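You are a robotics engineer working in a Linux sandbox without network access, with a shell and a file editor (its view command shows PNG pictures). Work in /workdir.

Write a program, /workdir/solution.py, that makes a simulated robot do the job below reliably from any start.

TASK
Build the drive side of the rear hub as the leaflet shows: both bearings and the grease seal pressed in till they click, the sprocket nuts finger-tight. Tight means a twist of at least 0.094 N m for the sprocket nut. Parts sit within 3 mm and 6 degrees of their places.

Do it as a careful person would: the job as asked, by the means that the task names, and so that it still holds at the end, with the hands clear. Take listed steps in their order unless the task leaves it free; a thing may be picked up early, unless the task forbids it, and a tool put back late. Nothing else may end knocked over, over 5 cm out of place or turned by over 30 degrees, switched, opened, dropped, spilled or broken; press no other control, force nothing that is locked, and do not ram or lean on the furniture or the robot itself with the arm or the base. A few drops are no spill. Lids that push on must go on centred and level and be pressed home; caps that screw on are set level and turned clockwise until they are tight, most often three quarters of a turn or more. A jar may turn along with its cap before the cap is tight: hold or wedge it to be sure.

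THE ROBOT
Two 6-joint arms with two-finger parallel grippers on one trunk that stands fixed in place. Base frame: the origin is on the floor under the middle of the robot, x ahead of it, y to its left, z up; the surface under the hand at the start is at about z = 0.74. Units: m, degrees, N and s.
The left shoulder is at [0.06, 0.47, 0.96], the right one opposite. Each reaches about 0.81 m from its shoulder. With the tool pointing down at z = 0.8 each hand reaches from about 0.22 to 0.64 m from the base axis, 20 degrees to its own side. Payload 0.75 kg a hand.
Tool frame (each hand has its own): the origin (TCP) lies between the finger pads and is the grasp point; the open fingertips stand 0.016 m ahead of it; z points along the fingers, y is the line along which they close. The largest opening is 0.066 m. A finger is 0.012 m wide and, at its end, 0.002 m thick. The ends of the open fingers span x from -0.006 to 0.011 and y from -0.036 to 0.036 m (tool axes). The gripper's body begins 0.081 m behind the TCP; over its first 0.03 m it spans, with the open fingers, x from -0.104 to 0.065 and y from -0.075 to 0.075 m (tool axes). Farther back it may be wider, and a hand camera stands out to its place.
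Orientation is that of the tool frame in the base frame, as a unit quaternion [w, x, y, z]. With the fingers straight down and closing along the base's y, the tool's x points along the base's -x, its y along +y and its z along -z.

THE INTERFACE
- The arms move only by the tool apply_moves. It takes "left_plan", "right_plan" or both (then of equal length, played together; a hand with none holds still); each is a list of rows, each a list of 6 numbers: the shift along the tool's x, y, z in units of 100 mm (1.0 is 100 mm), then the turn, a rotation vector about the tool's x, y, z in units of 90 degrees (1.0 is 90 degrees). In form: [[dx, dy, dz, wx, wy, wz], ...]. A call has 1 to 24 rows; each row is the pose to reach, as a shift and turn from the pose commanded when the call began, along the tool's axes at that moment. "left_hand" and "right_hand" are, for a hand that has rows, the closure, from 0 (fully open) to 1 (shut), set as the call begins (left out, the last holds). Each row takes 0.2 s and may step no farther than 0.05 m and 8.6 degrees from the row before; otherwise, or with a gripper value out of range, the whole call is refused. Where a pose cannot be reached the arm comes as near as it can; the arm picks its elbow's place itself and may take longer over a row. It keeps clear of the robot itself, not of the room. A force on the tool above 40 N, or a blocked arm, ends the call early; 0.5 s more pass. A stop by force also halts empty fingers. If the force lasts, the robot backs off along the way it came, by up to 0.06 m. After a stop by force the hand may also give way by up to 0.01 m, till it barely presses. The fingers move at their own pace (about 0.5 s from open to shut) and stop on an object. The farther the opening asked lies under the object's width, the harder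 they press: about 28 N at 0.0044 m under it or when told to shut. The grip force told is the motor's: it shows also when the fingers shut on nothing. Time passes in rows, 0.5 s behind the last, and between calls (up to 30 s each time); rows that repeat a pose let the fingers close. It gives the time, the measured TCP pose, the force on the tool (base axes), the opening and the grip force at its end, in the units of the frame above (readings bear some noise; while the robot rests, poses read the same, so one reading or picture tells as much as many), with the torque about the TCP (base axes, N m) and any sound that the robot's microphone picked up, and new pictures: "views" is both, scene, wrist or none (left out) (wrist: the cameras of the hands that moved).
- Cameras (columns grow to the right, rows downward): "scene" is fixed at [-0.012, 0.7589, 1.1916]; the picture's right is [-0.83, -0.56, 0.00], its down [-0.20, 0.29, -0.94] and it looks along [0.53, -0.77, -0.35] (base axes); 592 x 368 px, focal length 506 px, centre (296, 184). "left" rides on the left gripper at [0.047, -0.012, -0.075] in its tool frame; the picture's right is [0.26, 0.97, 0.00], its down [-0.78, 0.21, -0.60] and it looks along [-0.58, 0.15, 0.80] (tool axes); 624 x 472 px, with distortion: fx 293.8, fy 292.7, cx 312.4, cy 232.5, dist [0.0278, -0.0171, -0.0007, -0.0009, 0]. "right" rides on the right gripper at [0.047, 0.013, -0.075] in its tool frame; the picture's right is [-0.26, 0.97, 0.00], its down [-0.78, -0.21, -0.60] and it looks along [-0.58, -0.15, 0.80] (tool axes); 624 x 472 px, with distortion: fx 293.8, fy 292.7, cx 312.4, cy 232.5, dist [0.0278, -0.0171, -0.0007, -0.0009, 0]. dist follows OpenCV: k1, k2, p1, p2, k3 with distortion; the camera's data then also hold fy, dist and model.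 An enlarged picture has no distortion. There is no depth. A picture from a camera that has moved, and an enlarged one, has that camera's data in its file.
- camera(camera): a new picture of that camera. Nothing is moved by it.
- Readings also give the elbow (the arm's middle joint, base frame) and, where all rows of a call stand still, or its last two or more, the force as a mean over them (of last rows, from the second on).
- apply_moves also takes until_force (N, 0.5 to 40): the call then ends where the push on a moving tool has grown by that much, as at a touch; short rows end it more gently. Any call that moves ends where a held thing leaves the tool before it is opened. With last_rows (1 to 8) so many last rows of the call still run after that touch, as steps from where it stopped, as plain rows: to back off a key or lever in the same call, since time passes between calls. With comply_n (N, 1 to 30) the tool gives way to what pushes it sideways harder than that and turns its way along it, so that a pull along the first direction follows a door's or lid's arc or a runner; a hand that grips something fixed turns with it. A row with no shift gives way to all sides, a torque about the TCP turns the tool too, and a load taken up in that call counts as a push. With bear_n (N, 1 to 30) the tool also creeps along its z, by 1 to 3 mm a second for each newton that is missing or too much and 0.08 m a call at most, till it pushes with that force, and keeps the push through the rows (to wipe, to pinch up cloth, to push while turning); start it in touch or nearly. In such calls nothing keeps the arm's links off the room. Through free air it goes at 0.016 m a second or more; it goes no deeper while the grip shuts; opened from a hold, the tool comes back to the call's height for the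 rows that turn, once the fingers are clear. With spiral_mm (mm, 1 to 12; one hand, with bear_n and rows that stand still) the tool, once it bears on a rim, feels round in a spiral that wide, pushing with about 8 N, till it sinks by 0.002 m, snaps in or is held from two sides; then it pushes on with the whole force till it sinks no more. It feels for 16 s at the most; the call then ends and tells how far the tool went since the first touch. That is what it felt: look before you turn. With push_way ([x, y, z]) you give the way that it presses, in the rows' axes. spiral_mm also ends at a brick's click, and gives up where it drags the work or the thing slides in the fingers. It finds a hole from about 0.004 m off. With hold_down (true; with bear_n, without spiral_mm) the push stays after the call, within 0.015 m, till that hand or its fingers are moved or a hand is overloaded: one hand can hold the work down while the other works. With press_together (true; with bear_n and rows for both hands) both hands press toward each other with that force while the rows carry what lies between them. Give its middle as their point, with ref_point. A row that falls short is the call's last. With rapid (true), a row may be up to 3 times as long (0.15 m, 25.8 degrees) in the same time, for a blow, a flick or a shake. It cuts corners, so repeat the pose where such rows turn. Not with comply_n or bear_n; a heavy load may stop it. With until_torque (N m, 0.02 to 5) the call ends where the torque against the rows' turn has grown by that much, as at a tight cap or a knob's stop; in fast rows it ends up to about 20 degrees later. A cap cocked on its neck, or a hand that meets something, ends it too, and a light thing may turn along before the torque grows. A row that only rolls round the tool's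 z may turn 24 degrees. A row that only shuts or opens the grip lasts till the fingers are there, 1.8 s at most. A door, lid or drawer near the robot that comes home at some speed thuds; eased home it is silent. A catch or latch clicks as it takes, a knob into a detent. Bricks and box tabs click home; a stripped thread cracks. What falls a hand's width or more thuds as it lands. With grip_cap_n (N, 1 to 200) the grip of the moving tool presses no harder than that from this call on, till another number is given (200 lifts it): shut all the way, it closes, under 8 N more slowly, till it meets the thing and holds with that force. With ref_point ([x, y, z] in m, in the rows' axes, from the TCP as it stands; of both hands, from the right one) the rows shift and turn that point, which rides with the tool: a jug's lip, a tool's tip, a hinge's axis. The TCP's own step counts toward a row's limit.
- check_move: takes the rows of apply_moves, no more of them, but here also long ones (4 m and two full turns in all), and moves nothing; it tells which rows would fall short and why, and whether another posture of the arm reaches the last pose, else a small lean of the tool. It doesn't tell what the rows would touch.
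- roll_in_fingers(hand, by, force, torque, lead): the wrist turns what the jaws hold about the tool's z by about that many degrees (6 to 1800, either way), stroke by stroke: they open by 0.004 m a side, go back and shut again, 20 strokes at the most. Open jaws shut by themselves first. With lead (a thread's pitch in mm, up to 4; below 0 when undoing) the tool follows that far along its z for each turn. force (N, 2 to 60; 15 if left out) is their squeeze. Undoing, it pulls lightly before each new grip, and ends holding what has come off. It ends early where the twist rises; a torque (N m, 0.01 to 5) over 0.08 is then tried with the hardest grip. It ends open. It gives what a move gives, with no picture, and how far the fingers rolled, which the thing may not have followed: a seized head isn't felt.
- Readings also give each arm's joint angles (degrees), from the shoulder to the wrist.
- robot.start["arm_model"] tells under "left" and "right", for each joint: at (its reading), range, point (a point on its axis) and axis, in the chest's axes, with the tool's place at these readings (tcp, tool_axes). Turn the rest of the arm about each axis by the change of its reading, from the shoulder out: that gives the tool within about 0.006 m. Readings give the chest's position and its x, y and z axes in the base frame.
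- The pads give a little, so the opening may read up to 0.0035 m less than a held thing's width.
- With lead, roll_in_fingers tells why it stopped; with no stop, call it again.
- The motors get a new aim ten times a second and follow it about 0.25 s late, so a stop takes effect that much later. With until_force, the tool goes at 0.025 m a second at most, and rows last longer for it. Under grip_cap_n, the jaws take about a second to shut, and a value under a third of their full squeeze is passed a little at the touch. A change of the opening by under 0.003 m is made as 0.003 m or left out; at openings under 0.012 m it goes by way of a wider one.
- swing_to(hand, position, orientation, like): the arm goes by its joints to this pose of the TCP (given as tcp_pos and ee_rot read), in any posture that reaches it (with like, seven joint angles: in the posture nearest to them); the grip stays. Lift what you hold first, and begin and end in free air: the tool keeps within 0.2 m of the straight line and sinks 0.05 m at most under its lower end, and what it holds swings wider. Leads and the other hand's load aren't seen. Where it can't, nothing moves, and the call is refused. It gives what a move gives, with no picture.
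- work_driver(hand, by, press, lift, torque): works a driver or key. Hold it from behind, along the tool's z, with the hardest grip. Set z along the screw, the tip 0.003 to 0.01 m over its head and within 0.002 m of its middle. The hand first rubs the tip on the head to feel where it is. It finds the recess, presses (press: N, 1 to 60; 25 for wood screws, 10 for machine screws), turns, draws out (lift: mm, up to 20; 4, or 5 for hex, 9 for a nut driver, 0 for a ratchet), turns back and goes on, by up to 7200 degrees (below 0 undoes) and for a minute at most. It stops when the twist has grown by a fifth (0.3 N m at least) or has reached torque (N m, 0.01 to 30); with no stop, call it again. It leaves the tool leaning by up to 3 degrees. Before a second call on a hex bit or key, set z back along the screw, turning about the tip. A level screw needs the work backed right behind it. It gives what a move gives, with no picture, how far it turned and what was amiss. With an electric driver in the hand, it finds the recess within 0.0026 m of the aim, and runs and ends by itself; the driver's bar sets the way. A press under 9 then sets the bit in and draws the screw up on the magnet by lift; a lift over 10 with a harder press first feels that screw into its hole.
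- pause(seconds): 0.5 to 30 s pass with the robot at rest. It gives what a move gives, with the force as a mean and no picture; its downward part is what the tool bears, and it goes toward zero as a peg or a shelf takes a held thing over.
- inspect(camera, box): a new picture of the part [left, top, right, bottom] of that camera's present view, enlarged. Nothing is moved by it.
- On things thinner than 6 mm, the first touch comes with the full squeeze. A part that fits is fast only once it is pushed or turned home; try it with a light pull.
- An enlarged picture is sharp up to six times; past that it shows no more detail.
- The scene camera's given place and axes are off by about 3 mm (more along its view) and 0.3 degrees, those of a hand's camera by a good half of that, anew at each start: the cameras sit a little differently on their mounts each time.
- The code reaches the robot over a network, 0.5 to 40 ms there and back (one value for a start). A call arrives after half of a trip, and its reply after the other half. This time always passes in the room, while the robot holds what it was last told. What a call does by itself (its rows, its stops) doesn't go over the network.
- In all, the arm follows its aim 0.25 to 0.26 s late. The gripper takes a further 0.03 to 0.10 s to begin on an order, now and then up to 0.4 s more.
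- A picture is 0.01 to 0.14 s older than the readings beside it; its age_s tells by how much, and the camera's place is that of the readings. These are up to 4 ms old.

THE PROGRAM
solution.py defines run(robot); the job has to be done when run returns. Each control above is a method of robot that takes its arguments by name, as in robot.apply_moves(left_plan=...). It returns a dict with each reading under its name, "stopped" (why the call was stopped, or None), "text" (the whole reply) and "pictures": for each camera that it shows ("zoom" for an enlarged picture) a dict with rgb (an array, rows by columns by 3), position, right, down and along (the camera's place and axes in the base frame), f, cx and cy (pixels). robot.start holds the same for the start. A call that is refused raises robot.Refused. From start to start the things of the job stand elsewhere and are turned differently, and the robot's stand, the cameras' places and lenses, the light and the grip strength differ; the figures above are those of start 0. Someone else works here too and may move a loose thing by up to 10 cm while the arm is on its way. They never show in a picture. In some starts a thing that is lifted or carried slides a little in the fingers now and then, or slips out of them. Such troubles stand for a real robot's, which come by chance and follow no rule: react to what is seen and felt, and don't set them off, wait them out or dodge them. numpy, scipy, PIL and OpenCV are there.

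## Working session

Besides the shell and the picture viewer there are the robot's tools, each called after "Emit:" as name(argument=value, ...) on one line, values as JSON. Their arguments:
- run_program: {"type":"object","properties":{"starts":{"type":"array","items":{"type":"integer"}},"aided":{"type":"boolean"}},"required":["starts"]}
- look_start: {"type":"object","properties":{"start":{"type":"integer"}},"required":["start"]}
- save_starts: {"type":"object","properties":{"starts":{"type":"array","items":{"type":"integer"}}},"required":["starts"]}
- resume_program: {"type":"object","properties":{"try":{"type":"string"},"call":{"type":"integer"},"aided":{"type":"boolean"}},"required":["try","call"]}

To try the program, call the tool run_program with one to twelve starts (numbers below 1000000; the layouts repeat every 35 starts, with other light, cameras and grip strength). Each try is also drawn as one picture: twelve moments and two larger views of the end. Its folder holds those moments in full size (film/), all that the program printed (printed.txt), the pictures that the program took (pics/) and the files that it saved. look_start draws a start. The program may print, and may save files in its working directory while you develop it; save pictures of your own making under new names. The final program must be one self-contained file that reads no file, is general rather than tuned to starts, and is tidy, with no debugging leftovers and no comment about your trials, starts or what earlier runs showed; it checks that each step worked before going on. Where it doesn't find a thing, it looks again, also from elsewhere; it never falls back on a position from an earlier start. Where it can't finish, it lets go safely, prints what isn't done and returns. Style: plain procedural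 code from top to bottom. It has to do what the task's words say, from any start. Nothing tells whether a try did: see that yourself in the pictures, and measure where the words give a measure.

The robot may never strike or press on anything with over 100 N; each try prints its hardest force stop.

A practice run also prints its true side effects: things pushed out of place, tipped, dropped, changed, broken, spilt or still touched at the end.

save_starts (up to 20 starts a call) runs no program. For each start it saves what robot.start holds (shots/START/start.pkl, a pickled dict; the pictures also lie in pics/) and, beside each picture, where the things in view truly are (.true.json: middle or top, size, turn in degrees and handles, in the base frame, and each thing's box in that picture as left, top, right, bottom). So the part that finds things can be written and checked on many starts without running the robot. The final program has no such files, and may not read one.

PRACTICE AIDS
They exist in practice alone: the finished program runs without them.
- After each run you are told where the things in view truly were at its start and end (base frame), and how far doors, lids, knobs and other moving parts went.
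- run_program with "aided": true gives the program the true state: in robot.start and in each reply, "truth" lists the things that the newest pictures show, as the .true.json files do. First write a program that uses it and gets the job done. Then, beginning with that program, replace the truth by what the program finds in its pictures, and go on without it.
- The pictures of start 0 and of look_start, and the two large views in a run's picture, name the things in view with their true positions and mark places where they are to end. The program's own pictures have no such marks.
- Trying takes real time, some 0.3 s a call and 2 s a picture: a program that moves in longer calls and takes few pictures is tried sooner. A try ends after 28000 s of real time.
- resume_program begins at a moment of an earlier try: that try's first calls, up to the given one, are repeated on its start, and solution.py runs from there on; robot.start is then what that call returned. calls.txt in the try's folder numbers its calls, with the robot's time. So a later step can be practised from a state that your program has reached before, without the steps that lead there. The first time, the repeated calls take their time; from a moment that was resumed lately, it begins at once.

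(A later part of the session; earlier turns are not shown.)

```bash
cd /workdir; cat src/50_arm.py src/60_motion.py src/70_looking.py
```

```text
# ---------------------------------------------------------------- the arms' geometry
# An arm has two chains: `told` gives poses as the robot reads them, and `true` gives them in the frame of the
# work, whose origin lies on the tray under the hub's spindle.

HANDS = ("left", "right")
LOW_JOINTS = np.array([-120, -60, 12, -165, 14, -166]) * DEG
HIGH_JOINTS = np.array([120, 78, 150, 165, 121, 166]) * DEG


def links_of(chain, joints):
    """Elbow, wrist, tool pose and joint axes. The joints are waist, shoulder, elbow, forearm, wrist and hand."""
    waist, shoulder, elbow, forearm, wrist, hand = np.moveaxis(joints + chain.offsets, -1, 0)
    plane = chain.axes @ spin(2, waist)
    upper, lower = plane @ spin(1, shoulder), plane @ spin(1, shoulder + elbow)
    rolled = lower @ spin(2, forearm)
    tool = np.zeros(plane.shape[:-2] + (4, 4))
    tool[..., :3, :3] = rolled @ spin(1, wrist) @ spin(2, hand)
    at_elbow = chain.shoulder + chain.lengths[0] * upper[..., 2]
    at_wrist = at_elbow + chain.lengths[1] * lower[..., 2]
    tool[..., :3, 3] = at_wrist + chain.lengths[2] * tool[..., :3, 2]
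    tool[..., 3, 3] = 1
    axes = np.stack([plane[..., 2], plane[..., 1], plane[..., 1], lower[..., 2], rolled[..., 1], tool[..., :3, 2]], -2)
    return at_elbow, at_wrist, tool, axes


def tool_at(chain, joints):
    return links_of(chain, joints)[2]


def jacobian(chain, joints, point=None):
    """Shift (of the TCP or another point of the hand) and turn per turn of each joint."""
    elbow, wrist, tool, axes = links_of(chain, joints)
    pivots = np.array([chain.shoulder, chain.shoulder, elbow, wrist, wrist, wrist])
    return np.c_[np.cross(axes, (tool[:3, 3] if point is None else point) - pivots), axes].T


def joints_for(chain, tools):
    """The joint angles for any array of tool poses; out of reach they leave the joints' ranges."""
    upper, lower, hand = chain.lengths
    reach = (tools[..., :3, 3] - hand * tools[..., :3, 2] - chain.shoulder) @ chain.axes
    waist = np.arctan2(reach[..., 1], reach[..., 0])
    elbow = np.arccos(np.clip(((reach ** 2).sum(-1) - upper ** 2 - lower ** 2) / (2 * upper * lower), -1, 1))
    shoulder = (np.arctan2(np.hypot(reach[..., 0], reach[..., 1]), reach[..., 2])
                - np.arctan2(lower * np.sin(elbow), upper + lower * np.cos(elbow)))
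    rest = np.swapaxes(chain.axes @ spin(2, waist) @ spin(1, shoulder + elbow), -1, -2) @ tools[..., :3, :3]
    return np.stack([waist, shoulder, elbow, np.arctan2(rest[..., 1, 2], rest[..., 0, 2]),
                     np.arccos(np.clip(rest[..., 2, 2], -1, 1)), np.arctan2(rest[..., 2, 1], -rest[..., 2, 0])],
                    -1) - chain.offsets


def joint_margin(joints):
    return np.minimum(joints - LOW_JOINTS, HIGH_JOINTS - joints).min(-1)


def read_pose(reply, hand):
    w, x, y, z = reply[hand + "_ee_rot"]
    return pose_of(reply[hand + "_tcp_pos"], Rotation.from_quat([x, y, z, w]).as_matrix())


def new_arm(start, hand):
    model = start["arm_model"][hand]
    points = np.array(model["point"] + [model["tcp"]])[[1, 3, 5, 7]] + start["chest position"]
    told = SimpleNamespace(axes=np.eye(3), shoulder=points[0], offsets=np.zeros(6),
                           lengths=np.linalg.norm(np.diff(points, axis=0), axis=1))
    joints = joints_for(told, pose_of(points[-1], Rotation.from_matrix(np.array(model["tool_axes"]).T).as_matrix()))
    signs = np.sign((links_of(told, joints)[3] * np.delete(model["axis"], 2, 0)).sum(1))
    return SimpleNamespace(hand=hand, told=told, true=SimpleNamespace(**vars(told)), signs=signs,
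                           zeros=joints - signs * np.delete(model["at"], 2) * DEG)


def read_joints(arm, reply):
    """The joint angles, refined by the finer reading of the tool's pose."""
    joints = arm.zeros + arm.signs * np.delete(reply[arm.hand + "_joint angles"], 2) * DEG
    weights = np.r_[np.ones(3) / (0.1 * MM), np.ones(3) / (0.05 * DEG)]
    slopes = jacobian(arm.told, joints) * weights[:, None]
    miss = step_between(tool_at(arm.told, joints), read_pose(reply, arm.hand)) * weights
    return joints + np.linalg.solve(slopes.T @ slopes + np.eye(6) / (0.035 * DEG) ** 2, slopes.T @ miss)


# ---------------------------------------------------------------- moving a soft arm

WIDEST = 66 * MM
STIFFNESS = np.array([0.75, 4.6, 3.96, 0.18, 0.65, 0.18]) / DEG
LEAST_STEP = np.array([0.1, 0.25, 0.3, 0.35, 0.27, 0.2]) * DEG
cell = SimpleNamespace()


def command(name, **arguments):
    reply = getattr(cell.robot, name)(**arguments)
    take_readings(reply)
    return reply


def take_readings(reply):
    for arm in cell.arms:
        arm.joints, arm.read_mount = read_joints(arm, reply), None
        arm.gap = reply[arm.hand + "_finger_gap"]
        arm.wrench = np.r_[reply[arm.hand + "_wrist_force"], reply[arm.hand + "_wrist_torque"]]
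        if reply["stopped"] and arm.hand in reply["stopped"]:
            arm.aim, arm.astray = read_pose(reply, arm.hand), True
    cell.clicks += any(line.startswith("heard") and ("snap" in line or "click" in line)
                       for line in reply["text"].splitlines())


def tool_of(arm, joints=None):
    """Where the tool truly is at these readings of the joints."""
    return tool_at(arm.true, arm.joints if joints is None else joints)


def dead_band(arm, joints):
    """Middle and half width of the band in which each joint rests off its aim, from its sag and its friction."""
    elbow, wrist, tool, _ = links_of(arm.told, joints)
    load = -0.9 * sum(jacobian(arm.told, joints, point)[2] * (np.arange(6) < count) for point, count in (
        ((arm.told.shoulder + elbow) / 2, 2), ((elbow + wrist) / 2, 3), (wrist + 0.08 * tool[:3, 2], 6)))
    middle = np.array([0, 1.55, 0.9, 9.8, 1.3, 0]) * load * DEG
    if arm.held:
        weight = KINDS[arm.held.kind].mass * 9.81
        middle -= weight * jacobian(arm.told, joints, (tool @ arm.grasp)[:3, 3])[2] / STIFFNESS
    return middle + arm.bias, np.array([0.16, 0.2 + 0.75 * abs(load[1]), 0.36, 0.17, 0.19, 0.15]) * DEG


def spaced(arm, corners, pace):
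    """Joint angles along a path, about `pace` apart at the tool; the first corner is left out."""
    path = []
    for start, end in zip(corners, corners[1:]):
        tools = tool_at(arm.told, start + np.linspace(0, 1, 9)[:, None] * (end - start))
        steps = np.array([step_between(a, b) for a, b in zip(tools, tools[1:])]) * 8
        count = math.ceil(max(np.linalg.norm(steps[:, :3], axis=1).max() / pace, 1e-3,
                              np.linalg.norm(steps[:, 3:], axis=1).max() / (7.8 * DEG)))
        path += [start + (end - start) * (k + 1) / count for k in range(count)]
    return path


def play(arm, aims, **options):
    """Send joint aims as rows, rounded as the robot rounds them, which keeps its aim known. Tells whether they all
    ran. A warning that the held part is gone doesn't end the move, as a soft part also sets it off."""
    aims, warnings = list(aims), 0
    while aims:
        aims = spaced(arm, [joints_for(arm.told, arm.aim)] + aims, 46 * MM)
        part, aims, rows = np.array(aims[:24]), aims[24:], []
        for step in inverse(arm.aim) @ tool_at(arm.told, part):
            twist = np.round(turn_vector(step[:3, :3]) / (90 * DEG), 3)
            rotation = turn(twist * 90 * DEG)
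            shift = np.round((step[:3, 3] + arm.told.lengths[2] * (rotation[:, 2] - step[:3, 2])) * 10, 3)
            rows.append(shift.tolist() + twist.tolist())
        arm.aim = arm.aim @ pose_of(shift / 10, rotation)
        reply = command("apply_moves", views="none", **{arm.hand + "_plan": rows}, **options)
        if reply["stopped"]:
            warnings += 1
            if "left the tool" not in reply["stopped"] or warnings > 3:
                return False
            cell.mishaps.append(carry(tool_of(arm), TIP))
            aims = list(part[effort(arm, part + dead_band(arm, arm.joints)[0]).argmin():]) + aims
    return True


def follow(arm, path, free=True, load=0.0, **options):
    """Take the joints along a path of readings, leading each through its dead band and by the give that a load
    (joint torques) causes. In free air, learn where the bands lie."""
    aims, previous = [], arm.joints
    lead = joints_for(arm.told, arm.aim) - arm.joints + dead_band(arm, arm.joints)[0]
    for joints in path:
        middle, half = dead_band(arm, joints)
        way = (joints - previous) / (0.03 * DEG)
        lead = np.clip(lead, -half, half)
        lead = lead + np.minimum(np.abs(way), 1) * (np.sign(way) * half - lead)
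        aims.append(joints - middle + lead + load / STIFFNESS)
        before, previous = previous, joints
    done = play(arm, aims, **options)
    if done and free:
        middle, half = dead_band(arm, arm.joints)
        lag, moved = arm.joints - joints_for(arm.told, arm.aim) - middle, arm.joints - before
        slid = (np.abs(moved) > 0.4 * LEAST_STEP) & ((len(path) == 1) | (moved * way > 0) & (np.abs(way) > 1))
        arm.bias = arm.bias + 0.45 * (lag - np.where(slid, -np.sign(moved) * half, np.clip(lag, -half, half)))
    return done


def miss_of(arm, goal, point):
    tool = tool_of(arm)
    return np.r_[carry(goal, point) - carry(tool, point), turn_vector(goal[:3, :3] @ tool[:3, :3].T)]


def correction(arm, goal, point):
    """Joint steps that mend a small miss. A joint sticks and then jumps, so as few as will do are used."""
    weights = 1 / np.r_[0.4 * MM, 0.4 * MM, 0.8 * MM, [0.6 * DEG] * 3]
    slopes = jacobian(arm.true, arm.joints, carry(tool_of(arm), point)) * weights[:, None]
    miss, choices = miss_of(arm, goal, point) * weights, []
    for used in itertools.product((0, 1), repeat=6):
        chosen = slopes * used
        step = np.linalg.solve(chosen.T @ chosen + np.eye(6) / (2 * DEG) ** 2, chosen.T @ miss)
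        step = np.sign(step) * np.maximum(np.abs(step), 0.8 * LEAST_STEP) * used
        choices.append((((miss - slopes @ step) ** 2).sum() + ((0.35 * chosen * LEAST_STEP) ** 2).sum(), step))
    return min(choices, key=lambda choice: choice[0])[1]


def settle(arm, goal, point=(0, 0, 0.012), aside=0.7 * MM, along=1.2 * MM, tries=8):
    """Close in on a pose until a point of the tool is within `aside` across and `along` in height."""
    for attempt in range(tries + 1):
        miss, slack = miss_of(arm, goal, point), 1 + 0.06 * attempt
        if np.hypot(*miss[:2]) < aside * slack and abs(miss[2]) < along * slack and np.linalg.norm(miss[3:]) < 1.5 * DEG:
            return True
        joints = np.clip(arm.joints + correction(arm, goal, point), LOW_JOINTS - 3 * DEG, HIGH_JOINTS + 3 * DEG)
        if attempt == tries or not follow(arm, [joints]):
            return False


def within_reach(arm, tool):
    """Joint readings for a pose, drawn in toward the shoulder if the arm is too short."""
    upper, lower, hand = arm.true.lengths
    reach = tool[:3, 3] - hand * tool[:3, 2] - arm.true.shoulder
    longest = upper ** 2 + lower ** 2 + 2 * upper * lower * math.cos(LOW_JOINTS[2] + arm.true.offsets[2])
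    excess = max(0.0, math.hypot(*reach[:2]) - math.sqrt(longest - reach[2] ** 2))
    return np.clip(joints_for(arm.true, shifted(tool, -excess * heading(bearing_of(reach)))), LOW_JOINTS, HIGH_JOINTS)


def slide(arm, goal, pace=20 * MM, free=True, **options):
    """Move the tool in a straight line."""
    start = tool_of(arm)
    step = step_between(start, goal)
    count = math.ceil(max(np.linalg.norm(step[:3]) / pace, np.linalg.norm(step[3:]) / (7 * DEG), 1e-3))
    path = [within_reach(arm, nudged(start, step * (k + 1) / count)) for k in range(count)]
    return follow(arm, path, free, **options)


def open_to(arm, gap):
    return {arm.hand + "_hand": float(np.clip(1 - gap / WIDEST, 0, 1))}


def grip(arm, gap, force=200):
    """Set the opening. With a capped force the jaws are slow, and get more time."""
    options = {arm.hand + "_plan": [[0] * 6], **open_to(arm, gap)}
    for _ in range(1 if force == 200 else 3):
        command("apply_moves", views="none", grip_cap_n=force, **options)


def room_for(arm, joints, balls, bodies, enough=12 * MM, floor=True):
    """The clearance of the forearm and of balls that ride on the tool, for an array of joint readings."""
    elbow, wrist, tools, _ = links_of(arm.true, joints)
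    forearm = wrist[:, None] + np.array([0.15, 0.3, 0.45, 0.6])[:, None] * (elbow - wrist)[:, None]
    clouds = np.concatenate([balls[..., :3] @ np.swapaxes(tools[:, :3, :3], 1, 2) + tools[:, None, :3, 3], forearm], 1)
    radii = np.r_[balls.reshape((-1,) + balls.shape[-2:])[0, :, 3], [38 * MM] * 4]
    room = clearance(clouds, radii, bodies, enough)
    return np.minimum(room, (clouds[..., 2] - radii - floor_under(clouds, 1 * MM)).min(1)) if floor else room


def moving_balls(arm):
    balls = hand_cloud(arm.gap)
    if arm.held:
        points = carry(arm.grasp, KINDS[arm.held.kind].skin)
        balls = np.vstack([balls, np.c_[points, np.zeros(len(points))]])
    return balls


def raised(arm, joints, balls, level):
    tool = tool_of(arm, joints)
    rise = level - (carry(tool, balls[:, :3])[:, 2] - balls[:, 3]).min()
    return within_reach(arm, shifted(tool, UP * rise)) if rise > 0 else joints


def travel(arm, goal, **options):
    """Take the arm to these joint readings over everything in between."""
    arm.parked = False
    balls, bodies = moving_balls(arm), obstacles(arm.held)
    needed = min(20 * MM, room_for(arm, np.array([arm.joints, goal]), balls, bodies, 20 * MM).min()) - 1 * MM
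    straight = [arm.joints] + spaced(arm, [arm.joints, goal], 40 * MM)
    for level in TABLE + np.array([0, 50, 80, 120, 150, 180, 210, 240]) * MM:
        corners = [arm.joints] + [raised(arm, joints, balls, level) for joints in straight] + [goal]
        corners = [joints for k, joints in enumerate(corners) if k == 0 or np.any(joints != corners[k - 1])]
        path = np.array(spaced(arm, corners, 15 * MM) + [goal])
        away = np.minimum(*(np.linalg.norm((tool_of(arm, path) - tool_of(arm, end))[:, :3, 3], axis=1)
                            for end in (arm.joints, goal)))
        if np.all(room_for(arm, path, balls, bodies, 20 * MM) > np.minimum(needed + 0.2 * away, 19 * MM)):
            break
    arm.bias = arm.bias * (arm.astray or np.abs(goal - arm.joints).max() < 20 * DEG)
    return follow(arm, spaced(arm, corners, 42 * MM) + [goal], **options)


def park(arm):
    """Fold the arm away on its own side; a swing there also makes its aim known again."""
    joints = np.array([-8 * np.sign(arm.told.shoulder[1]), -8, 95, 0, 85, np.clip(arm.joints[5] / DEG, -150, 150)]) * DEG
    travel(arm, joints)
    arm.parked = True
    if arm.astray:
        tool = tool_at(arm.told, joints)
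        position, (x, y, z, w) = np.round(tool[:3, 3], 3), np.round(Rotation.from_matrix(tool[:3, :3]).as_quat(), 3)
        command("swing_to", hand=arm.hand, position=position.tolist(), orientation=[float(v) for v in (w, x, y, z)])
        arm.aim = pose_of(position, Rotation.from_quat([x, y, z, w]).as_matrix())
        arm.bias, arm.astray = np.zeros(6), False


def take_turn(arm):
    for other in cell.arms:
        if other is not arm and not other.parked:
            park(other)


# ---------------------------------------------------------------- looking, and learning the arms' errors from the hub

def look(arm, centre=None, radius=0.0):
    """A picture from the hand's camera, enlarged on a ball if one is given; its pose is corrected. The places
    that later pictures give, against that of the first since a reading, show how the arm has crept."""
    optics, share = arm.optics, 1.0
    if centre is not None:
        optics.pose = tool_of(arm) @ arm.mount
        rim = pixels_of(optics, centre + radius * np.vstack([optics.pose[:3, :2].T, -optics.pose[:3, :2].T]))
        share = np.clip((np.ptp(rim, axis=0) / optics.size).max(), 1 / 6, 1)
    if share > 0.9:
        view = view_of(cell.robot.camera(camera=arm.hand)["pictures"][arm.hand])
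    else:
        half = optics.size / 2 * share
        middle = np.clip((rim.min(0) + rim.max(0)) / 2, half, optics.size - half)
        box = [round(v) for v in np.r_[middle - half, middle + half]]
        view = view_of(cell.robot.inspect(camera=arm.hand, box=box)["pictures"]["zoom"])
    if arm.read_mount is None:
        arm.read_mount = inverse(tool_at(arm.told, arm.joints)) @ view.pose
    arm.joints = joints_for(arm.told, view.pose @ inverse(arm.read_mount))
    view.arm, view.gap, view.joints = arm, arm.gap, arm.joints
    place_view(view)
    mask_fingers(view, view.tool, arm.gap)
    return view


def place_view(view):
    view.tool = tool_of(view.arm, view.joints)
    view.pose = view.tool @ view.arm.mount


def viewpoints(arm, target, distances, spot=-16 * DEG):
    """Joint readings that show a point in the part of the picture that the fingers leave free, the angle of
    each line of sight from the vertical, and its length."""
    azimuth, slant, roll, distance = (grid.ravel() for grid in np.meshgrid(
        np.arange(0, 360, 20) * DEG, np.arange(0, 61, 10) * DEG, np.arange(0, 360, 20) * DEG, distances))
    sight = spin(2, azimuth) @ spin(1, math.pi - slant) @ spin(2, roll)
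    cameras = np.tile(np.eye(4), (len(sight), 1, 1))
    cameras[:, :3, :3] = sight @ turn([spot, 0, 0])
    cameras[:, :3, 3] = target - sight[:, :, 2] * distance[:, None]
    tools = cameras @ inverse(arm.mount)
    joints = joints_for(arm.true, tools)
    good = (joint_margin(joints) > 3 * DEG) & (tools[:, 2, 2] < -0.5)
    return joints[good], slant[good], distance[good]


def effort(arm, joints):
    """About how long the way to these joint readings is, in metres at the tool."""
    return np.abs((joints - arm.joints) * [0.6, 0.6, 0.4, 0.33, 0.33, 0.33]).max(-1)


def first_clear(arm, joints, cost, needed):
    """The cheapest of these joint readings at which the hand is clear of everything, or None."""
    order = np.argsort(cost)
    for batch in np.array_split(order, len(order) // 40 + 1):
        if len(batch):
            clear = room_for(arm, joints[batch], moving_balls(arm), obstacles(arm.held), needed) >= needed
            if clear.any():
                return joints[batch[clear.argmax()]]
    return None


def look_down_on(arm, target, distance, slant=0.0):
    """Bring the camera over a point. Tells whether a place for it was found."""
    take_turn(arm)
    joints, slants, distances = viewpoints(arm, target, distance * np.array([1, 1.15, 1.3, 1.5]))
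    goal = first_clear(arm, joints, 3 * np.abs(slants - slant) + 6 * distances + 0.6 * effort(arm, joints), 60 * MM)
    return goal is not None and travel(arm, goal)


def wobble_at(view, point):
    """The covariance, about a point, of what the readings leave unknown of a camera's pose."""
    away = lever(point - view.tool[:3, 3] + view.arm.true.lengths[2] * view.tool[:3, 2])
    return away @ np.linalg.inv(firmness(0.4 * MM, 0.12 * DEG)) @ away.T


def take_sighting(view, found):
    """Note where a view showed the hub and its tray, and work out anew the errors of that arm and its camera."""
    arm, chain = view.arm, view.arm.true
    firm = np.linalg.inv(4 * np.linalg.inv(found.firm + firmness(0.1, 1.0)) + wobble_at(view, found.pose[:3, 3]))
    arm.sightings.append((view.joints, inverse(view.pose) @ found.pose, firm))
    spread = np.r_[[0.3] * 3, np.array([0.3, 0.3, 20, 1e-3, 1, 1, 3, 2, 4]) * DEG, [1.8 * MM] * 3, [0.2 * DEG] * 3]
    for _ in range(3):
        normal = np.diag(1 / spread ** 2)
        pull = -normal @ np.r_[0, 0, 0, turn_vector(turn_onto(UP, chain.axes[:, 2]))[:2], 0, chain.offsets,
                               step_between(arm.told_mount, arm.mount)]
        for joints, seen, firm in arm.sightings:
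            tool = tool_of(arm, joints)
            camera = tool @ arm.mount
            hub = camera @ seen
            slopes = np.hstack([lever(hub[:3, 3] - chain.shoulder), jacobian(chain, joints, hub[:3, 3]),
                                lever(hub[:3, 3] - camera[:3, 3]) @ np.kron(np.eye(2), tool[:3, :3])])
            miss = step_between(ORIGIN, hub)
            weight = firm / max(1.0, miss @ firm @ miss / 25) ** 0.5
            normal += slopes.T @ weight @ slopes
            pull -= slopes.T @ weight @ miss
        step = np.linalg.solve(normal, pull)
        chain.shoulder, chain.axes = chain.shoulder + step[:3], turn(step[3:6]) @ chain.axes
        chain.offsets, arm.mount = chain.offsets + step[6:12], nudged(arm.mount, step[12:])
    place_view(view)


def search_hub(view):
    """The best fit of the hub anywhere on the table in a picture."""
    best, where = -1.0, ORIGIN
    steps = np.arange(-48, 49, 6) * MM
    shifts = np.stack(np.meshgrid(steps, steps, [0]), -1).reshape(-1, 3)
    for x, y in itertools.product(np.arange(-0.2, 0.21, 0.1), np.arange(-0.4, 0.41, 0.1)):
        pose = pose_of((x, y, 0))
        points, tangents = outline(view, HUB, pose, most=200)
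        if len(points) > 60:
            normals = drawn(view, points, tangents, pose)[1]
            scores = agreement(view, pixels_of(view, carry(pose, points) + shifts[:, None]), normals, 2).mean(1)
            if scores.max() * min(1, len(points) / 200) > best:
                best, where = scores.max() * min(1, len(points) / 200), shifted(pose, shifts[scores.argmax()])
    return fit(view, HUB, where, firmness(0.02, 4 * DEG), search=10, reaches=(9, 7, 5, 3, 3))


def find_hub(arm):
    """Look over the table from several places until the hub shows."""
    for x, y in ((0, 0), (0, -0.18), (0, 0.18), (0.1, 0), (-0.1, -0.08)):
        if look_down_on(arm, np.array([x, y, 0]), 0.4):
            view = look(arm)
            found = search_hub(view)
            if found.share > 0.55 and found.count > 200:
                for other in cell.arms:
                    if other is not arm and not other.sightings:
                        other.true.shoulder = other.true.shoulder - found.pose[:3, 3] * [1, 1, 0]
                take_sighting(view, found)
                return True
    return False


def calibrate(arm):
    """See the hub from postures that differ as much as they can."""
    top = UP * 60 * MM
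    joints, slant, distance = viewpoints(arm, top, [0.22, 0.27, 0.33, 0.4])
    scale, visited, doubt = np.array([3, 3, 1.5, 1, 1.5, 0.5]), [arm.joints], 12 * MM
    for _ in range(7):
        novelty = np.min([np.linalg.norm((joints - seen) * scale, axis=1) for seen in visited], 0)
        goal = first_clear(arm, joints, 8 * distance + 0.7 * effort(arm, joints) - np.minimum(novelty, 2), 45 * MM)
        if goal is None:
            break
        visited.append(goal)
        travel(arm, goal)
        view = look(arm, top, 85 * MM + doubt)
        found = fit(view, HUB, ORIGIN, firmness(doubt, doubt * 5), search=view.focal[0] * doubt * 10,
                    reaches=(12, 7, 4, 3))
        if found.share > 0.5 and found.count > 150:
            take_sighting(view, found)
            doubt = max(4 * MM, 0.7 * doubt)
    return len(arm.sightings) >= 4


def set_up(robot):
    cell.robot, cell.clicks, cell.mishaps = robot, 0, []
    cell.hub = SimpleNamespace(kind="hub", pose=ORIGIN, placed=True)
    cell.things = [cell.hub]
    cell.arms = [new_arm(robot.start, hand) for hand in HANDS]
    take_readings(robot.start)
    for arm in cell.arms:
        arm.true.shoulder = arm.told.shoulder - [0.53, 0.05, 0.74 - TABLE]
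        arm.aim, arm.astray, arm.parked = tool_at(arm.told, arm.joints), True, False
        arm.bias, arm.held, arm.sightings = np.zeros(6), None, []
        arm.optics = view_of(robot.start["pictures"][arm.hand])
        arm.mount = arm.told_mount = inverse(arm.aim) @ arm.optics.pose
```

```bash
cd /workdir; cat src/75_planning.py src/90_job.py; cat dev/dv.py dev/xl.py dev/tp.py dev/seq.py
```

```text
# ---------------------------------------------------------------- choosing an arm, a grip and places to regrip

TIP = np.array([2.5, 0, 16]) * MM
TOES = TIP + np.array([[-6, 0, 0], [6, 0, 0]]) * MM
SLACK = 8 * MM
REGRIP = 5.0


def pinches(width, toes, bites=(6,), middle=(0, 0), across=90, tilts=range(-60, 61, 3), cost=0.0, frame=ORIGIN):
    """Grips as (tool pose in the part's frame, width, cost). The jaws close along the bearing `across`, their
    lowest corner is at a height in `toes`, and their tips reach `bites` past the middle; the first of each is best."""
    grips = []
    for tilt, roll, toe, bite in itertools.product(tilts, (0, 180), toes, bites):
        axes = spin(2, (across - 90) * DEG) @ spin(1, (180 - tilt) * DEG) @ spin(2, roll * DEG)
        anchor = TIP - UP * bite * MM
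        place = np.r_[np.array(middle) * MM, toe * MM - ((TOES - anchor) @ axes[2]).min()]
        grips.append((frame @ pose_of(place - axes @ anchor, axes), width * MM,
                      cost + 0.5 * toes.index(toe) + 0.5 * bites.index(bite)))
    return grips


def upside_down(kind):
    return pose_of(UP * KINDS[kind].height, np.diag([-1.0, 1, -1]))


def grips_for(kind):
    level, steep = range(0, 61, 3), range(0, 91, 3)
    if kind == "tube":
        return pinches(19.5, (32, 17), (6, 3.5), tilts=steep)
    if kind in ("hub bearing", "carrier bearing", "seal"):
        return pinches(2 * KINDS[kind].radius / MM, (2.8,) if kind == "seal" else (4.8,), (6.5,), tilts=level)
    if kind == "collar":
        return pinches(24, (9.5, 3), (6, 3.5), tilts=steep)
    if kind == "O-ring":
        rolled = [pose_of(np.array([-25, 0, 1.5]) * MM, spin(1, -roll * DEG)) for roll in (20, 25, 30, 35)]
        return (pinches(4, (1,), (3,), middle=(0, 25), tilts=range(-45, 46, 3), cost=1)
                + sum((pinches(4, (-0.6,), (0,), across=0, tilts=[0], frame=frame) for frame in rolled), []))
    if kind == "sleeve":
        return (pinches(16.6, (4.2,), (6, 3), tilts=steep)
                + pinches(23, (-3.5,), (3,), tilts=steep, cost=1, frame=upside_down(kind)))
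    if kind == "nut":
        return (pinches(13, (2.6,), (2.5, 5), tilts=steep)
                + pinches(16.3, (-4.5,), (4, 2.5), tilts=steep, cost=1, frame=upside_down(kind)))
    if kind == "carrier":
        return sum((pinches(53.8, (24,), (7,), across=across, tilts=level) for across in range(0, 90, 10)), [])
    if kind == "sprocket":
        return sum((pinches(44.5, (1.5,), (3.5,), 50 * heading(k * 360 / 34 * DEG)[:2], k * 360 / 34)
                    for k in range(17)), [])
    return sum((pinches(27.5, (11, 3), middle=(0.2, side * 8), across=0) for side in (-1, 1)), [])


def prepare_grips():
    for name in set(KINDS) - {"hub", "driver"}:
        kind = KINDS[name]
        kind.grips, kind.widths, kind.costs = map(np.array, zip(*grips_for(name)))
        count = kind.folds or 24
        turns = [pose_of(rotation=spin(2, k * 2 * math.pi / count)) for k in range(count)]
        kind.turns = np.array(turns + [upside_down(name) @ each for each in turns if kind.flips])


def posture_cost(arm, tools, widths):
    """How awkward each tool pose is for an arm; infinite if out of reach or down on the table."""
    cost = np.full(tools.shape[:-2], np.inf)
    fair = tools[..., 2, 2] < -0.4
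    tools, widths = tools[fair], np.broadcast_to(widths, fair.shape)[fair]
    joints = joints_for(arm.true, tools)
    toes = np.vstack([TOES, TOES]) + np.multiply.outer(widths / 2 + SLACK / 2 + 2 * MM, np.outer([1, 1, -1, -1], [0, 1, 0]))
    toes = toes @ np.swapaxes(tools[:, :3, :3], 1, 2) + tools[:, None, :3, 3]
    body = (tools[:, 2, :3] @ BODY_BALLS[:, :3].T + tools[:, 2, 3:] - BODY_BALLS[:, 3]).min(1)
    margin = joint_margin(joints)
    good = (margin > 4 * DEG) & (body > TABLE + 2 * MM) & ((toes[..., 2] - floor_under(toes, 1 * MM)).min(1) > 0.8 * MM)
    sight = tools[:, 2, :3] @ unit(TIP - arm.mount[:3, 3])
    awkward = (1.5 * (1 - tools[:, 2, 2] ** 2) + 1.5 * (1 - sight ** 2) + 4 * tools[:, 2, 1] ** 2
               + np.maximum(0, 1 - margin / (14 * DEG)) + 3 * np.maximum(0, 1 - (joints[:, 2] - 16 * DEG) / (36 * DEG)) ** 2)
    cost[fair] = np.where(good, awkward, np.inf)
    return cost


def site_of(thing, pose, drop=0.0, onward=()):
    """A pose in which a part can rest, with the cost of each arm, turn of the part and grip there. It may be let
    go up to `drop` above it, and the same grip must also serve in the `onward` poses."""
    kind = KINDS[thing.kind]
    tools = np.array([pose, *onward])[:, None, None] @ kind.turns[:, None] @ kind.grips
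    cost = np.stack([posture_cost(arm, tools, kind.widths).max(0) for arm in cell.arms])
    return SimpleNamespace(pose=pose, drop=drop, onward=onward, cost=cost, checked=np.isinf(cost),
                           rise=np.zeros(cost.shape, np.float32))


def way_up(tool):
    """The way in which open jaws leave a part: as near to upward as their faces allow."""
    return unit(UP - tool[..., :3, 1] * tool[..., 2:3, 1])


def check_site(thing, site, side, turns, grips):
    """Find out how low the open hand can go there, and raise the costs by how tight it is."""
    kind, arm = KINDS[thing.kind], cell.arms[side]
    held, balls = kind.turns[turns] @ kind.grips[grips], hand_cloud(kind.widths[grips] + SLACK)
    roomy = balls + np.multiply.outer(np.minimum(0.12 * (TIP[2] - balls[..., 2]), 10 * MM), [0, 0, 0, 1])
    others = obstacles(thing)

    def room(which, rise, cloud, bodies, floor=True, pose=site.pose):
        moved = pose @ held[which]
        moved[:, :3, 3] += (UP if site.drop else way_up(moved)) * np.reshape(rise, (-1, 1))
        joints = joints_for(arm.true, moved)
        return np.where(joint_margin(joints) > 2 * DEG, room_for(arm, joints, cloud[which], bodies, 3 * MM, floor), -1)

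    rise = np.full(len(held), np.inf)
    left = np.flatnonzero(room(slice(None), 0, balls, [(kind.solids, site.pose)]) > 0.8 * MM)
    for height in np.arange(0, site.drop + 0.1 * MM, 2 * MM):
        if len(left):
            clear = room(left, height, balls, others) > 1.2 * MM
            rise[left[clear]], left = height, left[~clear]
    extra, fair = rise * 100, np.flatnonzero(np.isfinite(rise))
    for height, pose in [(height * MM, site.pose) for height in (9, 20, 35, 55)] + [(0, pose) for pose in site.onward]:
        if len(fair):
            clear = room(fair, rise[fair] + height, balls, others, pose=pose) > 1.2 * MM
            extra[fair[~clear]], fair = np.inf, fair[clear]
    if len(fair):
        extra[fair] += 0.3 * np.maximum(0, 3 - room(fair, rise[fair], roomy, others, floor=False) / MM)
    site.cost[side, turns, grips] += extra
    site.rise[side, turns, grips], site.checked[side, turns, grips] = rise, True


def cheapest_way(thing, start, goals, relays):
    """The moves (arm's side, grip, site from, site to) that bring a part to one of its goals, and their cost."""
    kind, sites = KINDS[thing.kind], [start] + relays + goals
    least = np.array([site.cost.min(1) for site in sites]) + kind.costs / 2
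    while True:
        to_go = [np.where(np.arange(len(sites)) > len(relays), 0.0, np.inf)]
        for _ in range(4 if relays else 1):
            onward = (least + to_go[-1][:, None, None]).min(0)
            to_go.append(np.minimum(to_go[-1], (least + onward).min((1, 2)) + REGRIP))
        if np.isinf(to_go[-1][0]):
            return [], np.inf
        moves, here, sure = [], 0, True
        for rest in to_go[-2::-1]:
            if here <= len(relays):
                totals = least[here] + least + rest[:, None, None]
                there, side, grip = np.unravel_index(totals.argmin(), totals.shape)
                moves.append((side, grip, sites[here], sites[there]))
                for end, other in ((here, there), (there, here)):
                    site = sites[end]
                    hope = np.where(site.checked[side], np.inf, site.cost[side] + least[other, side] + kind.costs / 2)
                    if np.isfinite(hope[site.cost[side, :, grip].argmin(), grip]):
                        best = np.argsort(hope, axis=None)[:min(40, np.isfinite(hope).sum())]
                        check_site(thing, site, side, *np.unravel_index(best, hope.shape))
                        least[end], sure = site.cost.min(1) + kind.costs / 2, False
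                here = there
        if sure:
            return moves, to_go[-1][0]


def rested(kind, rotation, spot):
    """The pose of a part that is turned so and touches the tray or the table with its middle over a spot."""
    pose = pose_of(np.r_[spot[:2], 0], rotation) @ pose_of(-UP * kind.height / 2)
    points = carry(pose, kind.skin)
    return shifted(pose, -UP * (points[:, 2] - floor_under(points)).min())


def free_spots(thing, count):
    """Places on the tray with room for a part, far from each other and best near to both arms."""
    kind = KINDS[thing.kind]
    (x0, y0), (x1, y1) = SLAB[0].corners.min(0) + kind.reach + 8 * MM, SLAB[0].corners.max(0) - kind.reach - 8 * MM
    spots = np.stack(np.meshgrid(np.arange(x0, x1, 10 * MM), np.arange(y0, y1, 10 * MM), [0.0]), -1).reshape(-1, 3)
    column = np.array([3, 12, 21, 50])[:, None] * MM * UP
    room = np.full(len(spots), 0.1)
    for solids, pose in obstacles(thing):
        for solid in solids:
            near = np.linalg.norm(spots - carry(pose, solid.points).mean(0), axis=1) < 0.25
            points = carry(inverse(pose), (spots[near, None] + column).reshape(-1, 3))
            room[near] = np.minimum(room[near], distance_to(solid, points).reshape(-1, len(column)).min(1))
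    room -= kind.radius
    farthest = np.max([np.linalg.norm(spots - arm.true.shoulder, axis=1) for arm in cell.arms], 0)
    worth, chosen = np.where(room > 5 * MM, 3 * np.minimum(room, 30 * MM) - farthest, -np.inf), []
    while len(chosen) < count and np.isfinite(worth.max()):
        chosen.append(spots[worth.argmax()])
        worth[np.linalg.norm(spots - chosen[-1], axis=1) < 45 * MM] = -np.inf
    return chosen


def relays_for(thing):
    kind = KINDS[thing.kind]
    yaws = np.arange(0, 360 / kind.folds, 20) * DEG if kind.folds else [0.0]
    return [site_of(thing, rested(kind, spin(2, yaw), spot)) for spot in free_spots(thing, 10) for yaw in yaws]


# ---------------------------------------------------------------- the job, as the leaflet shows it

def seat_of(kind, base, height, over, entry, drop, twist=7.0, proud=2.5, press=None):
    """Heights are in mm over the tray: of the part's foot at its place, of what it passes over on its way there, and
    of the entry at which it starts to fit closely. It is let go up to `drop` above its place."""
    return SimpleNamespace(kind=kind, base=base, height=height * MM, over=over * MM, entry=entry * MM, drop=drop * MM,
                           twist=twist * DEG, proud=proud * MM, press=press)


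CARRIER_HEIGHT = 68.8
SEATS = ([seat_of("tube", "hub", 26.5, 129, 129, 36),
          seat_of("hub bearing", "hub", 74, 129, 129, 14, proud=3, press=27 * MM)]
         + [seat_of("rubber", "hub", 61, 84, 84, 16, twist=2)] * 4
         + [seat_of("O-ring", "hub", 80, 129, 88, 8, twist=0, proud=1.5),
            seat_of("sleeve", "hub", 86, 129, 129, 4),
            seat_of("carrier", "hub", CARRIER_HEIGHT, 129, 81, 2, twist=2),
            seat_of("carrier bearing", "carrier", 88.5, 129, 107.5, 21, proud=3, press=24 * MM),
            seat_of("seal", "carrier", 100.5, 129, 107.5, 9, proud=3, press=32 * MM),
            seat_of("collar", "hub", 100.5, 129, 129, 8),
            seat_of("sprocket", "carrier", 90.4, 129, 108.8, 20, twist=1.5)]
         + [seat_of("nut", "carrier", 96.4 + THREAD / MM, 108.8, 108.8, 2)] * 4)


def base_of(seat):
    return next(thing for thing in cell.things if thing.kind == seat.base and thing.placed)


def places_for(seat):
    """The free places for a part, in the frame of its base."""
    base = base_of(seat)
    height = seat.height - (CARRIER_HEIGHT * MM if seat.base == "carrier" else 0.0)
    radius = {"rubber": 44 * MM, "nut": 50 * MM}.get(seat.kind, 0.0)
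    count = 4 if radius else 2 if seat.kind == "sprocket" else 1
    places = [pose_of(radius * heading(k * 90 * DEG) + UP * height, spin(2, k * 90 * DEG)) for k in range(count)]
    if seat.kind == "nut":
        places = [place @ pose_of(rotation=spin(2, yaw * DEG)) for place in places for yaw in range(0, 60, 15)]
    taken = [thing.pose[:2, 3] for thing in cell.things if thing.placed and thing.kind == seat.kind]
    return [place for place in places if all(np.hypot(*((base.pose @ place)[:2, 3] - at)) > 15 * MM for at in taken)]


def goals_for(thing, seat):
    """The sites at which a part may be let go. A rubber may go in outer side up, which brings its pocket in reach."""
    base, kind, goals = base_of(seat), KINDS[thing.kind], []
    for place in places_for(seat):
        for roll, rise in ((0, 0), (8, 15), (15, 19), (22, 23), (29, 28), (35, 31)) if seat.kind == "rubber" else ((0, 0),):
            edge = np.array([14 * MM, 0, 0])
            pose = base.pose @ place @ pose_of(edge + UP * rise * MM, spin(1, -roll * DEG)) @ pose_of(-edge)
            site = site_of(thing, pose, 6 * MM if roll else seat.drop)
            site.cost += roll / 8
            site.place = place
            goals.append(site)
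    return goals


def way_for(thing, seat):
    """The moves that bring a part to its seat, by way of the tray if they must, and their cost."""
    start, goals = site_of(thing, thing.pose), goals_for(thing, seat)
    moves, cost = cheapest_way(thing, start, goals, [])
    return (moves, cost) if cost < REGRIP + 5 else cheapest_way(thing, start, goals, relays_for(thing))


def move_part(thing, seat, move):
    """Make a move with a part. Returns the arm and the place if that brought it to its seat."""
    kind, base = KINDS[thing.kind], base_of(seat)
    side, number, here, there = move
    arm, before, after = cell.arms[side], here.cost[side, :, number].argmin(), there.cost[side, :, number].argmin()
    goal = there.pose @ kind.turns[after]
    print('==', thing.kind, arm.hand, np.round(goal[:3, 3] / MM), 'cost', round(here.cost[side, before, number], 1), round(there.cost[side, after, number], 1), 'tilt', round(angle_between((goal @ kind.grips[number])[:3, 2], -UP) / DEG), 'roll', round(angle_between(there.pose[:3, 2], UP) / DEG), 'rise', round(there.rise[side, after, number] / MM))
    thing.pose = thing.pose @ kind.turns[before]
    assert pick_up(arm, thing, number)
    if not hasattr(there, "place"):
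        assert put_on_tray(arm, goal)
        return None
    assert set_down(arm, base, inverse(base.pose) @ goal, seat, there.rise[side, after, number] - 1.5 * MM)
    return arm, there.place


def fit_part(seat):
    loose = [thing for thing in cell.things if thing.kind == seat.kind and not thing.placed]
    while True:
        (moves, _), thing = min(((way_for(each, seat), each) for each in loose), key=lambda choice: choice[0][1])
        done, loose = move_part(thing, seat, moves[0]), [thing]
        if done:
            break
    arm, place = done
    base = base_of(seat)
    thing.placed = push_home(arm, thing, base, place, seat)
    if thing.placed and seat.kind != "carrier":
        thing.pose = base.pose @ place
    if thing.placed and seat.kind == "nut":
        return screw_down(thing, base, place[:3, 3] - UP * THREAD)
    return thing.placed
"""dev helpers: load the src modules into one namespace, draw overlays"""
import sys, glob, pickle, os, time, json
sys.path.insert(0,'/workdir'); sys.path.insert(0,'/workdir/dev')
from PIL import Image
from tools_view import mont
for _f in sorted(glob.glob('/workdir/src/*.py')):
    exec(compile(open(_f).read(),_f,'exec'),globals())
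np.set_printoptions(precision=4, suppress=True, linewidth=200, legacy='1.25')
def loadv(path):
    d=pickle.load(open(path+'.pkl','rb')); p=dict(d['pic']); p['rgb']=np.array(Image.open(path+'.png').convert('RGB'))
    v=view_of(p); v.state=d['state']; v.truth=d.get('truth'); return v
def overlay(view,items,scale=1,crop=None,gamma=0.8,dot=2):
    im=(255*(view.rgb/255.)**gamma).astype(np.uint8)
    o=np.zeros(2)
    if crop is not None:
        x0,y0,x1,y1=[int(c) for c in crop]; im=cv2.getRectSubPix(im,(x1-x0,y1-y0),((x0+x1-1)/2,(y0+y1-1)/2)); o=np.array([x0,y0])
    im=cv2.resize(im,None,fx=scale,fy=scale,interpolation=cv2.INTER_CUBIC)
    cols=[(255,0,0),(0,255,0),(0,255,255),(255,0,255),(255,255,0)]
    for k,it in enumerate(items):
        pts,tan=outline(view,it[0],it[1],it[2] if len(it)>2 else (),most=3000)
        for u in pixels_of(view,carry(it[1],pts)):
            x,y=(u-o+0.5)*scale-0.5
            if 0<=x<im.shape[1]-1 and 0<=y<im.shape[0]-1: im[int(round(y)):int(round(y))+dot,int(round(x)):int(round(x))+dot]=cols[k%5]
    return im
def tcp_of(state,hand):
    q=state[hand+'_ee_rot']; return pose_of(state[hand+'_tcp_pos'],Rotation.from_quat([q[1],q[2],q[3],q[0]]).as_matrix())
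def loadw(path,mask=True):
    d=pickle.load(open(path+'.pkl','rb')); rgb=np.array(Image.open(path+'.png').convert('RGB'))
    v=view_of(dict(rgb=rgb,right=[1,0,0],down=[0,1,0],along=[0,0,1],position=[0,0,0],f=1,cx=0,cy=0))
    for k,x in d.items(): setattr(v,k,x)
    if mask: mask_fingers(v,v.tool,v.gap)
    return v
def truth_of(start):
    T={}
    for c in ('scene','left','right'):
        for t in json.load(open(f'/workdir/shots/{start}/pics/000_{c}.true.json'))['things']: T[(t['name'],)+tuple(t['centre'])]=t
    return list(T.values())
"""exploration helpers on top of src"""
from dv import *
import dv
NAMES={'distance tube':'tube','hub bearing':'hub bearing','cush rubber':'rubber','sealing ring':'O-ring','flanged sleeve':'sleeve','sprocket carrier':'carrier','carrier bearing':'carrier bearing','grease seal':'seal','axle collar':'collar','rear sprocket':'sprocket','sprocket nut':'nut','bearing driver':'driver'}
U6=np.r_[[MM]*3,[DEG]*3]
def save_view(view,name,**extra):
    Image.fromarray(view.rgb).save(name+'.png')
    pickle.dump(dict(pose=view.pose,focal=view.focal,centre=view.centre,lens=view.lens,tool=view.tool,gap=view.gap,hand=view.arm.hand,joints=view.joints,mount=view.arm.mount,told=view.arm.told_mount,**extra),open(name+'.pkl','wb'))
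def report():
    for a in cell.arms:
        if a.sightings:
            M=np.array([step_between(ORIGIN,tool_of(a,j)@a.mount@s) for j,s,f in a.sightings])
            print(a.hand,len(M),'res',np.round(M.std(0)/U6,2))
def hub_truth(truth):
    return np.r_[np.array([t for t in truth if t['name']=='sealing ring'][0]['centre'][:2])-[.07,.3],.749]
def save_cell(name):
    r=cell.robot; del cell.robot
    pickle.dump(vars(cell),open(name+'.cell','wb')); cell.robot=r
class Counting:
    def __init__(s,robot,n=0): s.r=robot; s.n=n; s.start=robot.start; s.Refused=robot.Refused; s.last=robot.start
    def __getattr__(s,k):
        f=getattr(s.r,k)
        def g(**a):
            s.n+=1; r=f(**a)
            if 'truth' in r: s.last=r
            extra=[l for l in r.get('text','').split('\n') if not any(l.startswith(p) for p in ('time_s','left_','right_','left joints','right joints','chest','picture','zoom','camera','stops so far'))and l.strip()]
            if (extra or r.get('stopped')) and k not in('inspect','camera'): print('  !!',s.n,k,r.get('stopped') or ' | '.join(extra)[:160])
            return r
        return g
def restore(robot,path):
    vars(cell).update(pickle.load(open('/workdir/runs/'+path+'.cell','rb'))); cell.robot=robot
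    if not hasattr(cell,'clicks'): cell.clicks=0
    if not hasattr(cell,'mishaps'): cell.mishaps=[]
    for a in cell.arms: a.read_mount=None
# ---- tracing of the src functions
LOG=SimpleNamespace(n=0,fits=True,t0=time.time(),draw=True)
def r1(v,u=MM): return np.round(np.asarray(v)/u,1).tolist()
def trace():
    look0,fit0,settle0,grip0=dv.look,dv.fit,dv.settle,dv.grip
    def fit(views,solids,pose,firm,*a,**k):
        f=fit0(views,solids,pose,firm,*a,**k); nm=[n for n,K in KINDS.items() if K.solids is solids]; nm=nm[0] if nm else 'hub'
        if LOG.fits and sys._getframe(1).f_code.co_name in LOG.callers:
            LOG.n+=1; d=step_between(pose,f.pose); v=views
            (print if LOG.loud else LOG.quiet)(f'  f{LOG.n:03d} {sys._getframe(1).f_code.co_name} {nm} share {f.share:.2f} n{f.count} d {r1(d[:3])} {r1(d[3:],DEG)}')
            if LOG.draw:
                Image.fromarray(overlay(v,[(solids,f.pose,a[0] if a else ())],dot=1)).save(f'f{LOG.n:03d}.png'); save_view(v,f'v{LOG.n:03d}',kind=nm,guess=pose,found=f.pose)
        return f
    def settle(arm,goal,point=(0,0,.012),*a,**k):
        n=cell.robot.n; m0=miss_of(arm,goal,point); ok=settle0(arm,goal,point,*a,**k); m=miss_of(arm,goal,point)
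        if LOG.settles: print(f'  settle {r1(m0[:3])} -> {r1(m[:3])} {r1(m[3:],DEG)} in {cell.robot.n-n}',ok)
        return ok
    def grip(arm,gap,*a,**k):
        r=grip0(arm,gap,*a,**k)
        if LOG.grips: print(f'  grip {gap/MM:.1f} -> {arm.gap/MM:.1f}')
        return r
    dv.fit,dv.settle,dv.grip=fit,settle,grip; globals().update(fit=fit,settle=settle,grip=grip)
LOG.callers={'see_resting','see_held','register','run','see_placed','<listcomp>','best_fit'}; LOG.settles=LOG.grips=True; LOG.loud=False; LOG.quiet=lambda s: open('fits.txt','a').write(s+'\n')
def truth_now(name,H):
    return [(r1(np.array(t['centre'])-H),t['tilt'],t['yaw']) for t in cell.robot.last['truth'] if NAMES.get(t['name'])==name]
def checkpoint(name):
    cell.calls=cell.robot.n; save_cell(name); print('CHECKPOINT',name,cell.robot.n)
from xl import *
from ortho import RUNS
import dv
def things_from_truth(T,H):
    out=[]
    for t in T:
        k=NAMES[t['name']]; c=np.array(t['centre'])-H; tl=t['tilt']*DEG
        R=spin(1,tl*np.sign(c[0]) if t['tilt']<60 else tl)@spin(2,t['yaw']*DEG if KINDS[k].folds else 0)
        if k=='sprocket': R=np.eye(3)
        if k=='nut': R=R@spin(2,90*DEG)
        p=pose_of(c,R)@pose_of((0,0,-KINDS[k].height/2))
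        if t['tilt']==0 and k not in('sprocket','O-ring'): p[2,3]=float(floor_under(p[:3,3]))
        out.append(SimpleNamespace(kind=k,pose=p,tilt=t['tilt'],placed=False))
    out.append(SimpleNamespace(kind='driver',pose=pose_of((-.14,.3,0)),tilt=0,placed=False))
    return out
STEPS=[('tube',27.5,40),('hub bearing',74,13),('rubber',61,14),('rubber',61,14),('rubber',61,14),('rubber',61,14),('O-ring',80,6),('sleeve',86,4),('carrier',68.8,2),('carrier bearing',88.5,20),('seal',100.5,8),('collar',100.5,8),('sprocket',90.4,17),('nut',106,0),('nut',106,0),('nut',106,0)]
def goals_for(kind,z):
    taken=[t.pose[:2,3] for t in cell.things if t.placed and t.kind==kind]
    if kind=='rubber': G=[pose_of(44*MM*heading(k*90*DEG)+UP*z*MM,spin(2,k*90*DEG)) for k in range(4)]
    elif kind=='nut': G=[pose_of(50*MM*heading(k*90*DEG)+UP*z*MM,spin(2,a*DEG)) for k in range(4) for a in (0,15,30,45)]
    elif kind=='sprocket': G=[pose_of(UP*z*MM,spin(2,a*DEG)) for a in (0,90)]
    else: G=[pose_of(UP*z*MM)]
    return [g for g in G if all(np.linalg.norm(g[:2,3]-p)>.01 for p in taken)]
if __name__=='__main__':
  prepare_grips(); ONLY=os.environ.get('ONLY')
  for s in map(int,sys.argv[1:]):
    vars(cell).update(pickle.load(open(RUNS[s]+'/cal.cell','rb'))); T,H=pickle.load(open(RUNS[s]+'/truth.pkl','rb')); cell.things=things_from_truth(T,H)+[SimpleNamespace(kind='hub',pose=ORIGIN,placed=True)]; print('==',s,H[:2])
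    for kind,z,drop in STEPS:
        th=[t for t in cell.things if t.kind==kind and not t.placed][0]; t0=time.time()
        if ONLY and kind not in ONLY.split(','): th.pose=goals_for(kind,z)[0]; th.placed=True; continue
        G=[site_of(th,g,drop*MM) for g in goals_for(kind,z)]; st=site_of(th,th.pose)
        mv,c=cheapest_way(th,st,G,[])
        if mv:
            side,g,a,b=mv[0]; K=KINDS[kind]; ta=a.cost[side,:,g].argmin(); tb=b.cost[side,:,g].argmin(); A=a.pose@K.turns[ta]@K.grips[g]; B=b.pose@K.turns[tb]@K.grips[g]
            print(f'{kind:16s} t{th.tilt:<3} {HANDS[side]:5s} cost {c-5:.1f} tilt {angle_between(A[:3,2],-UP)/DEG:.0f}/{angle_between(B[:3,2],-UP)/DEG:.0f} cam {B[2,0]:+.1f} rise {b.rise[side,tb,g]/MM:.0f} elbow {joints_for(cell.arms[side].true,A)[2]/DEG:.0f}/{joints_for(cell.arms[side].true,B)[2]/DEG:.0f} {time.time()-t0:.1f}s')
            th.pose=b.pose
        else: print(f'{kind:16s} t{th.tilt:<3} NONE',np.round(th.pose[:3,3]/MM),[np.isfinite(x).sum() for x in st.cost],[sum(np.isfinite(g.cost[k]).sum() for g in G) for k in (0,1)],f'{time.time()-t0:.1f}s'); th.pose=G[0].pose
        th.placed=True
from tp import *
from dv import goals_for
import xl
def begin(robot,path,truthrun=None,n=None):
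    restore(Counting(robot,0),path); cell.robot.n=n or cell.calls; trace(); prepare_grips(); LOG.settles=LOG.grips=False
    if truthrun:
        T,cell.H=pickle.load(open(f'/workdir/runs/{truthrun}/truth.pkl','rb')); cell.things=things_from_truth(T,cell.H)
    if not any(t.kind=='hub' for t in cell.things): cell.hub=SimpleNamespace(kind='hub',pose=ORIGIN,placed=True); cell.things.append(cell.hub)
def peek(arm,kind,r=.07):
    LOG.n+=1; save_view(dv.look(arm,UP*.09,r),f'f{LOG.n:03d}'); print(f'  f{LOG.n:03d} now',truth_now(kind,cell.H))
def steps(a,b):
    for k in range(a,b):
        s=SEATS[k]; t0=time.time(); ok=dv.fit_part(s)
        print('DONE' if ok else 'FAILED',s.kind,[t for t in truth_now(s.kind,cell.H) if abs(t[0][0])<60 and abs(t[0][1])<60],f'{time.time()-t0:.0f}s'); checkpoint(f's{k}')
        if not ok: return False
    return True
def scene_zoom(point,name,half=50):
    v=view_of(cell.robot.start['pictures']['scene']) if 'scene' in cell.robot.start.get('pictures',{}) else getattr(LOG,'scene',None) or view_of(cell.robot.camera(camera='scene')['pictures']['scene'])
    LOG.scene=v; u=pixels_of(v,point+cell.H); w,h=half,half*368/592
    Image.fromarray(np.asarray(cell.robot.inspect(camera='scene',box=[round(u[0]-w),round(u[1]-h),round(u[0]+w),round(u[1]+h)])['pictures']['zoom']['rgb'])).save(name+'.png')
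def side_view(arm,point,name,r=.03):
    save_view(dv.look(arm,point,r),name)
def watch_grips(kind,r=.035):
    g0=dv.grip
    def grip(arm,gap,*a):
        def pk(tag):
            c=carry(tool_of(arm),TIP); LOG.n+=1; save_view(dv.look(arm,c,r),f'g{LOG.n:03d}'); scene_zoom(c,f'h{LOG.n:03d}')
            print(tag,LOG.n,r1(arm.gap),truth_now(kind,cell.H),r1(c))
        if gap==0: pk('open')
        g0(arm,gap,*a)
        if gap==0: pk('shut')
    dv.grip=grip
```

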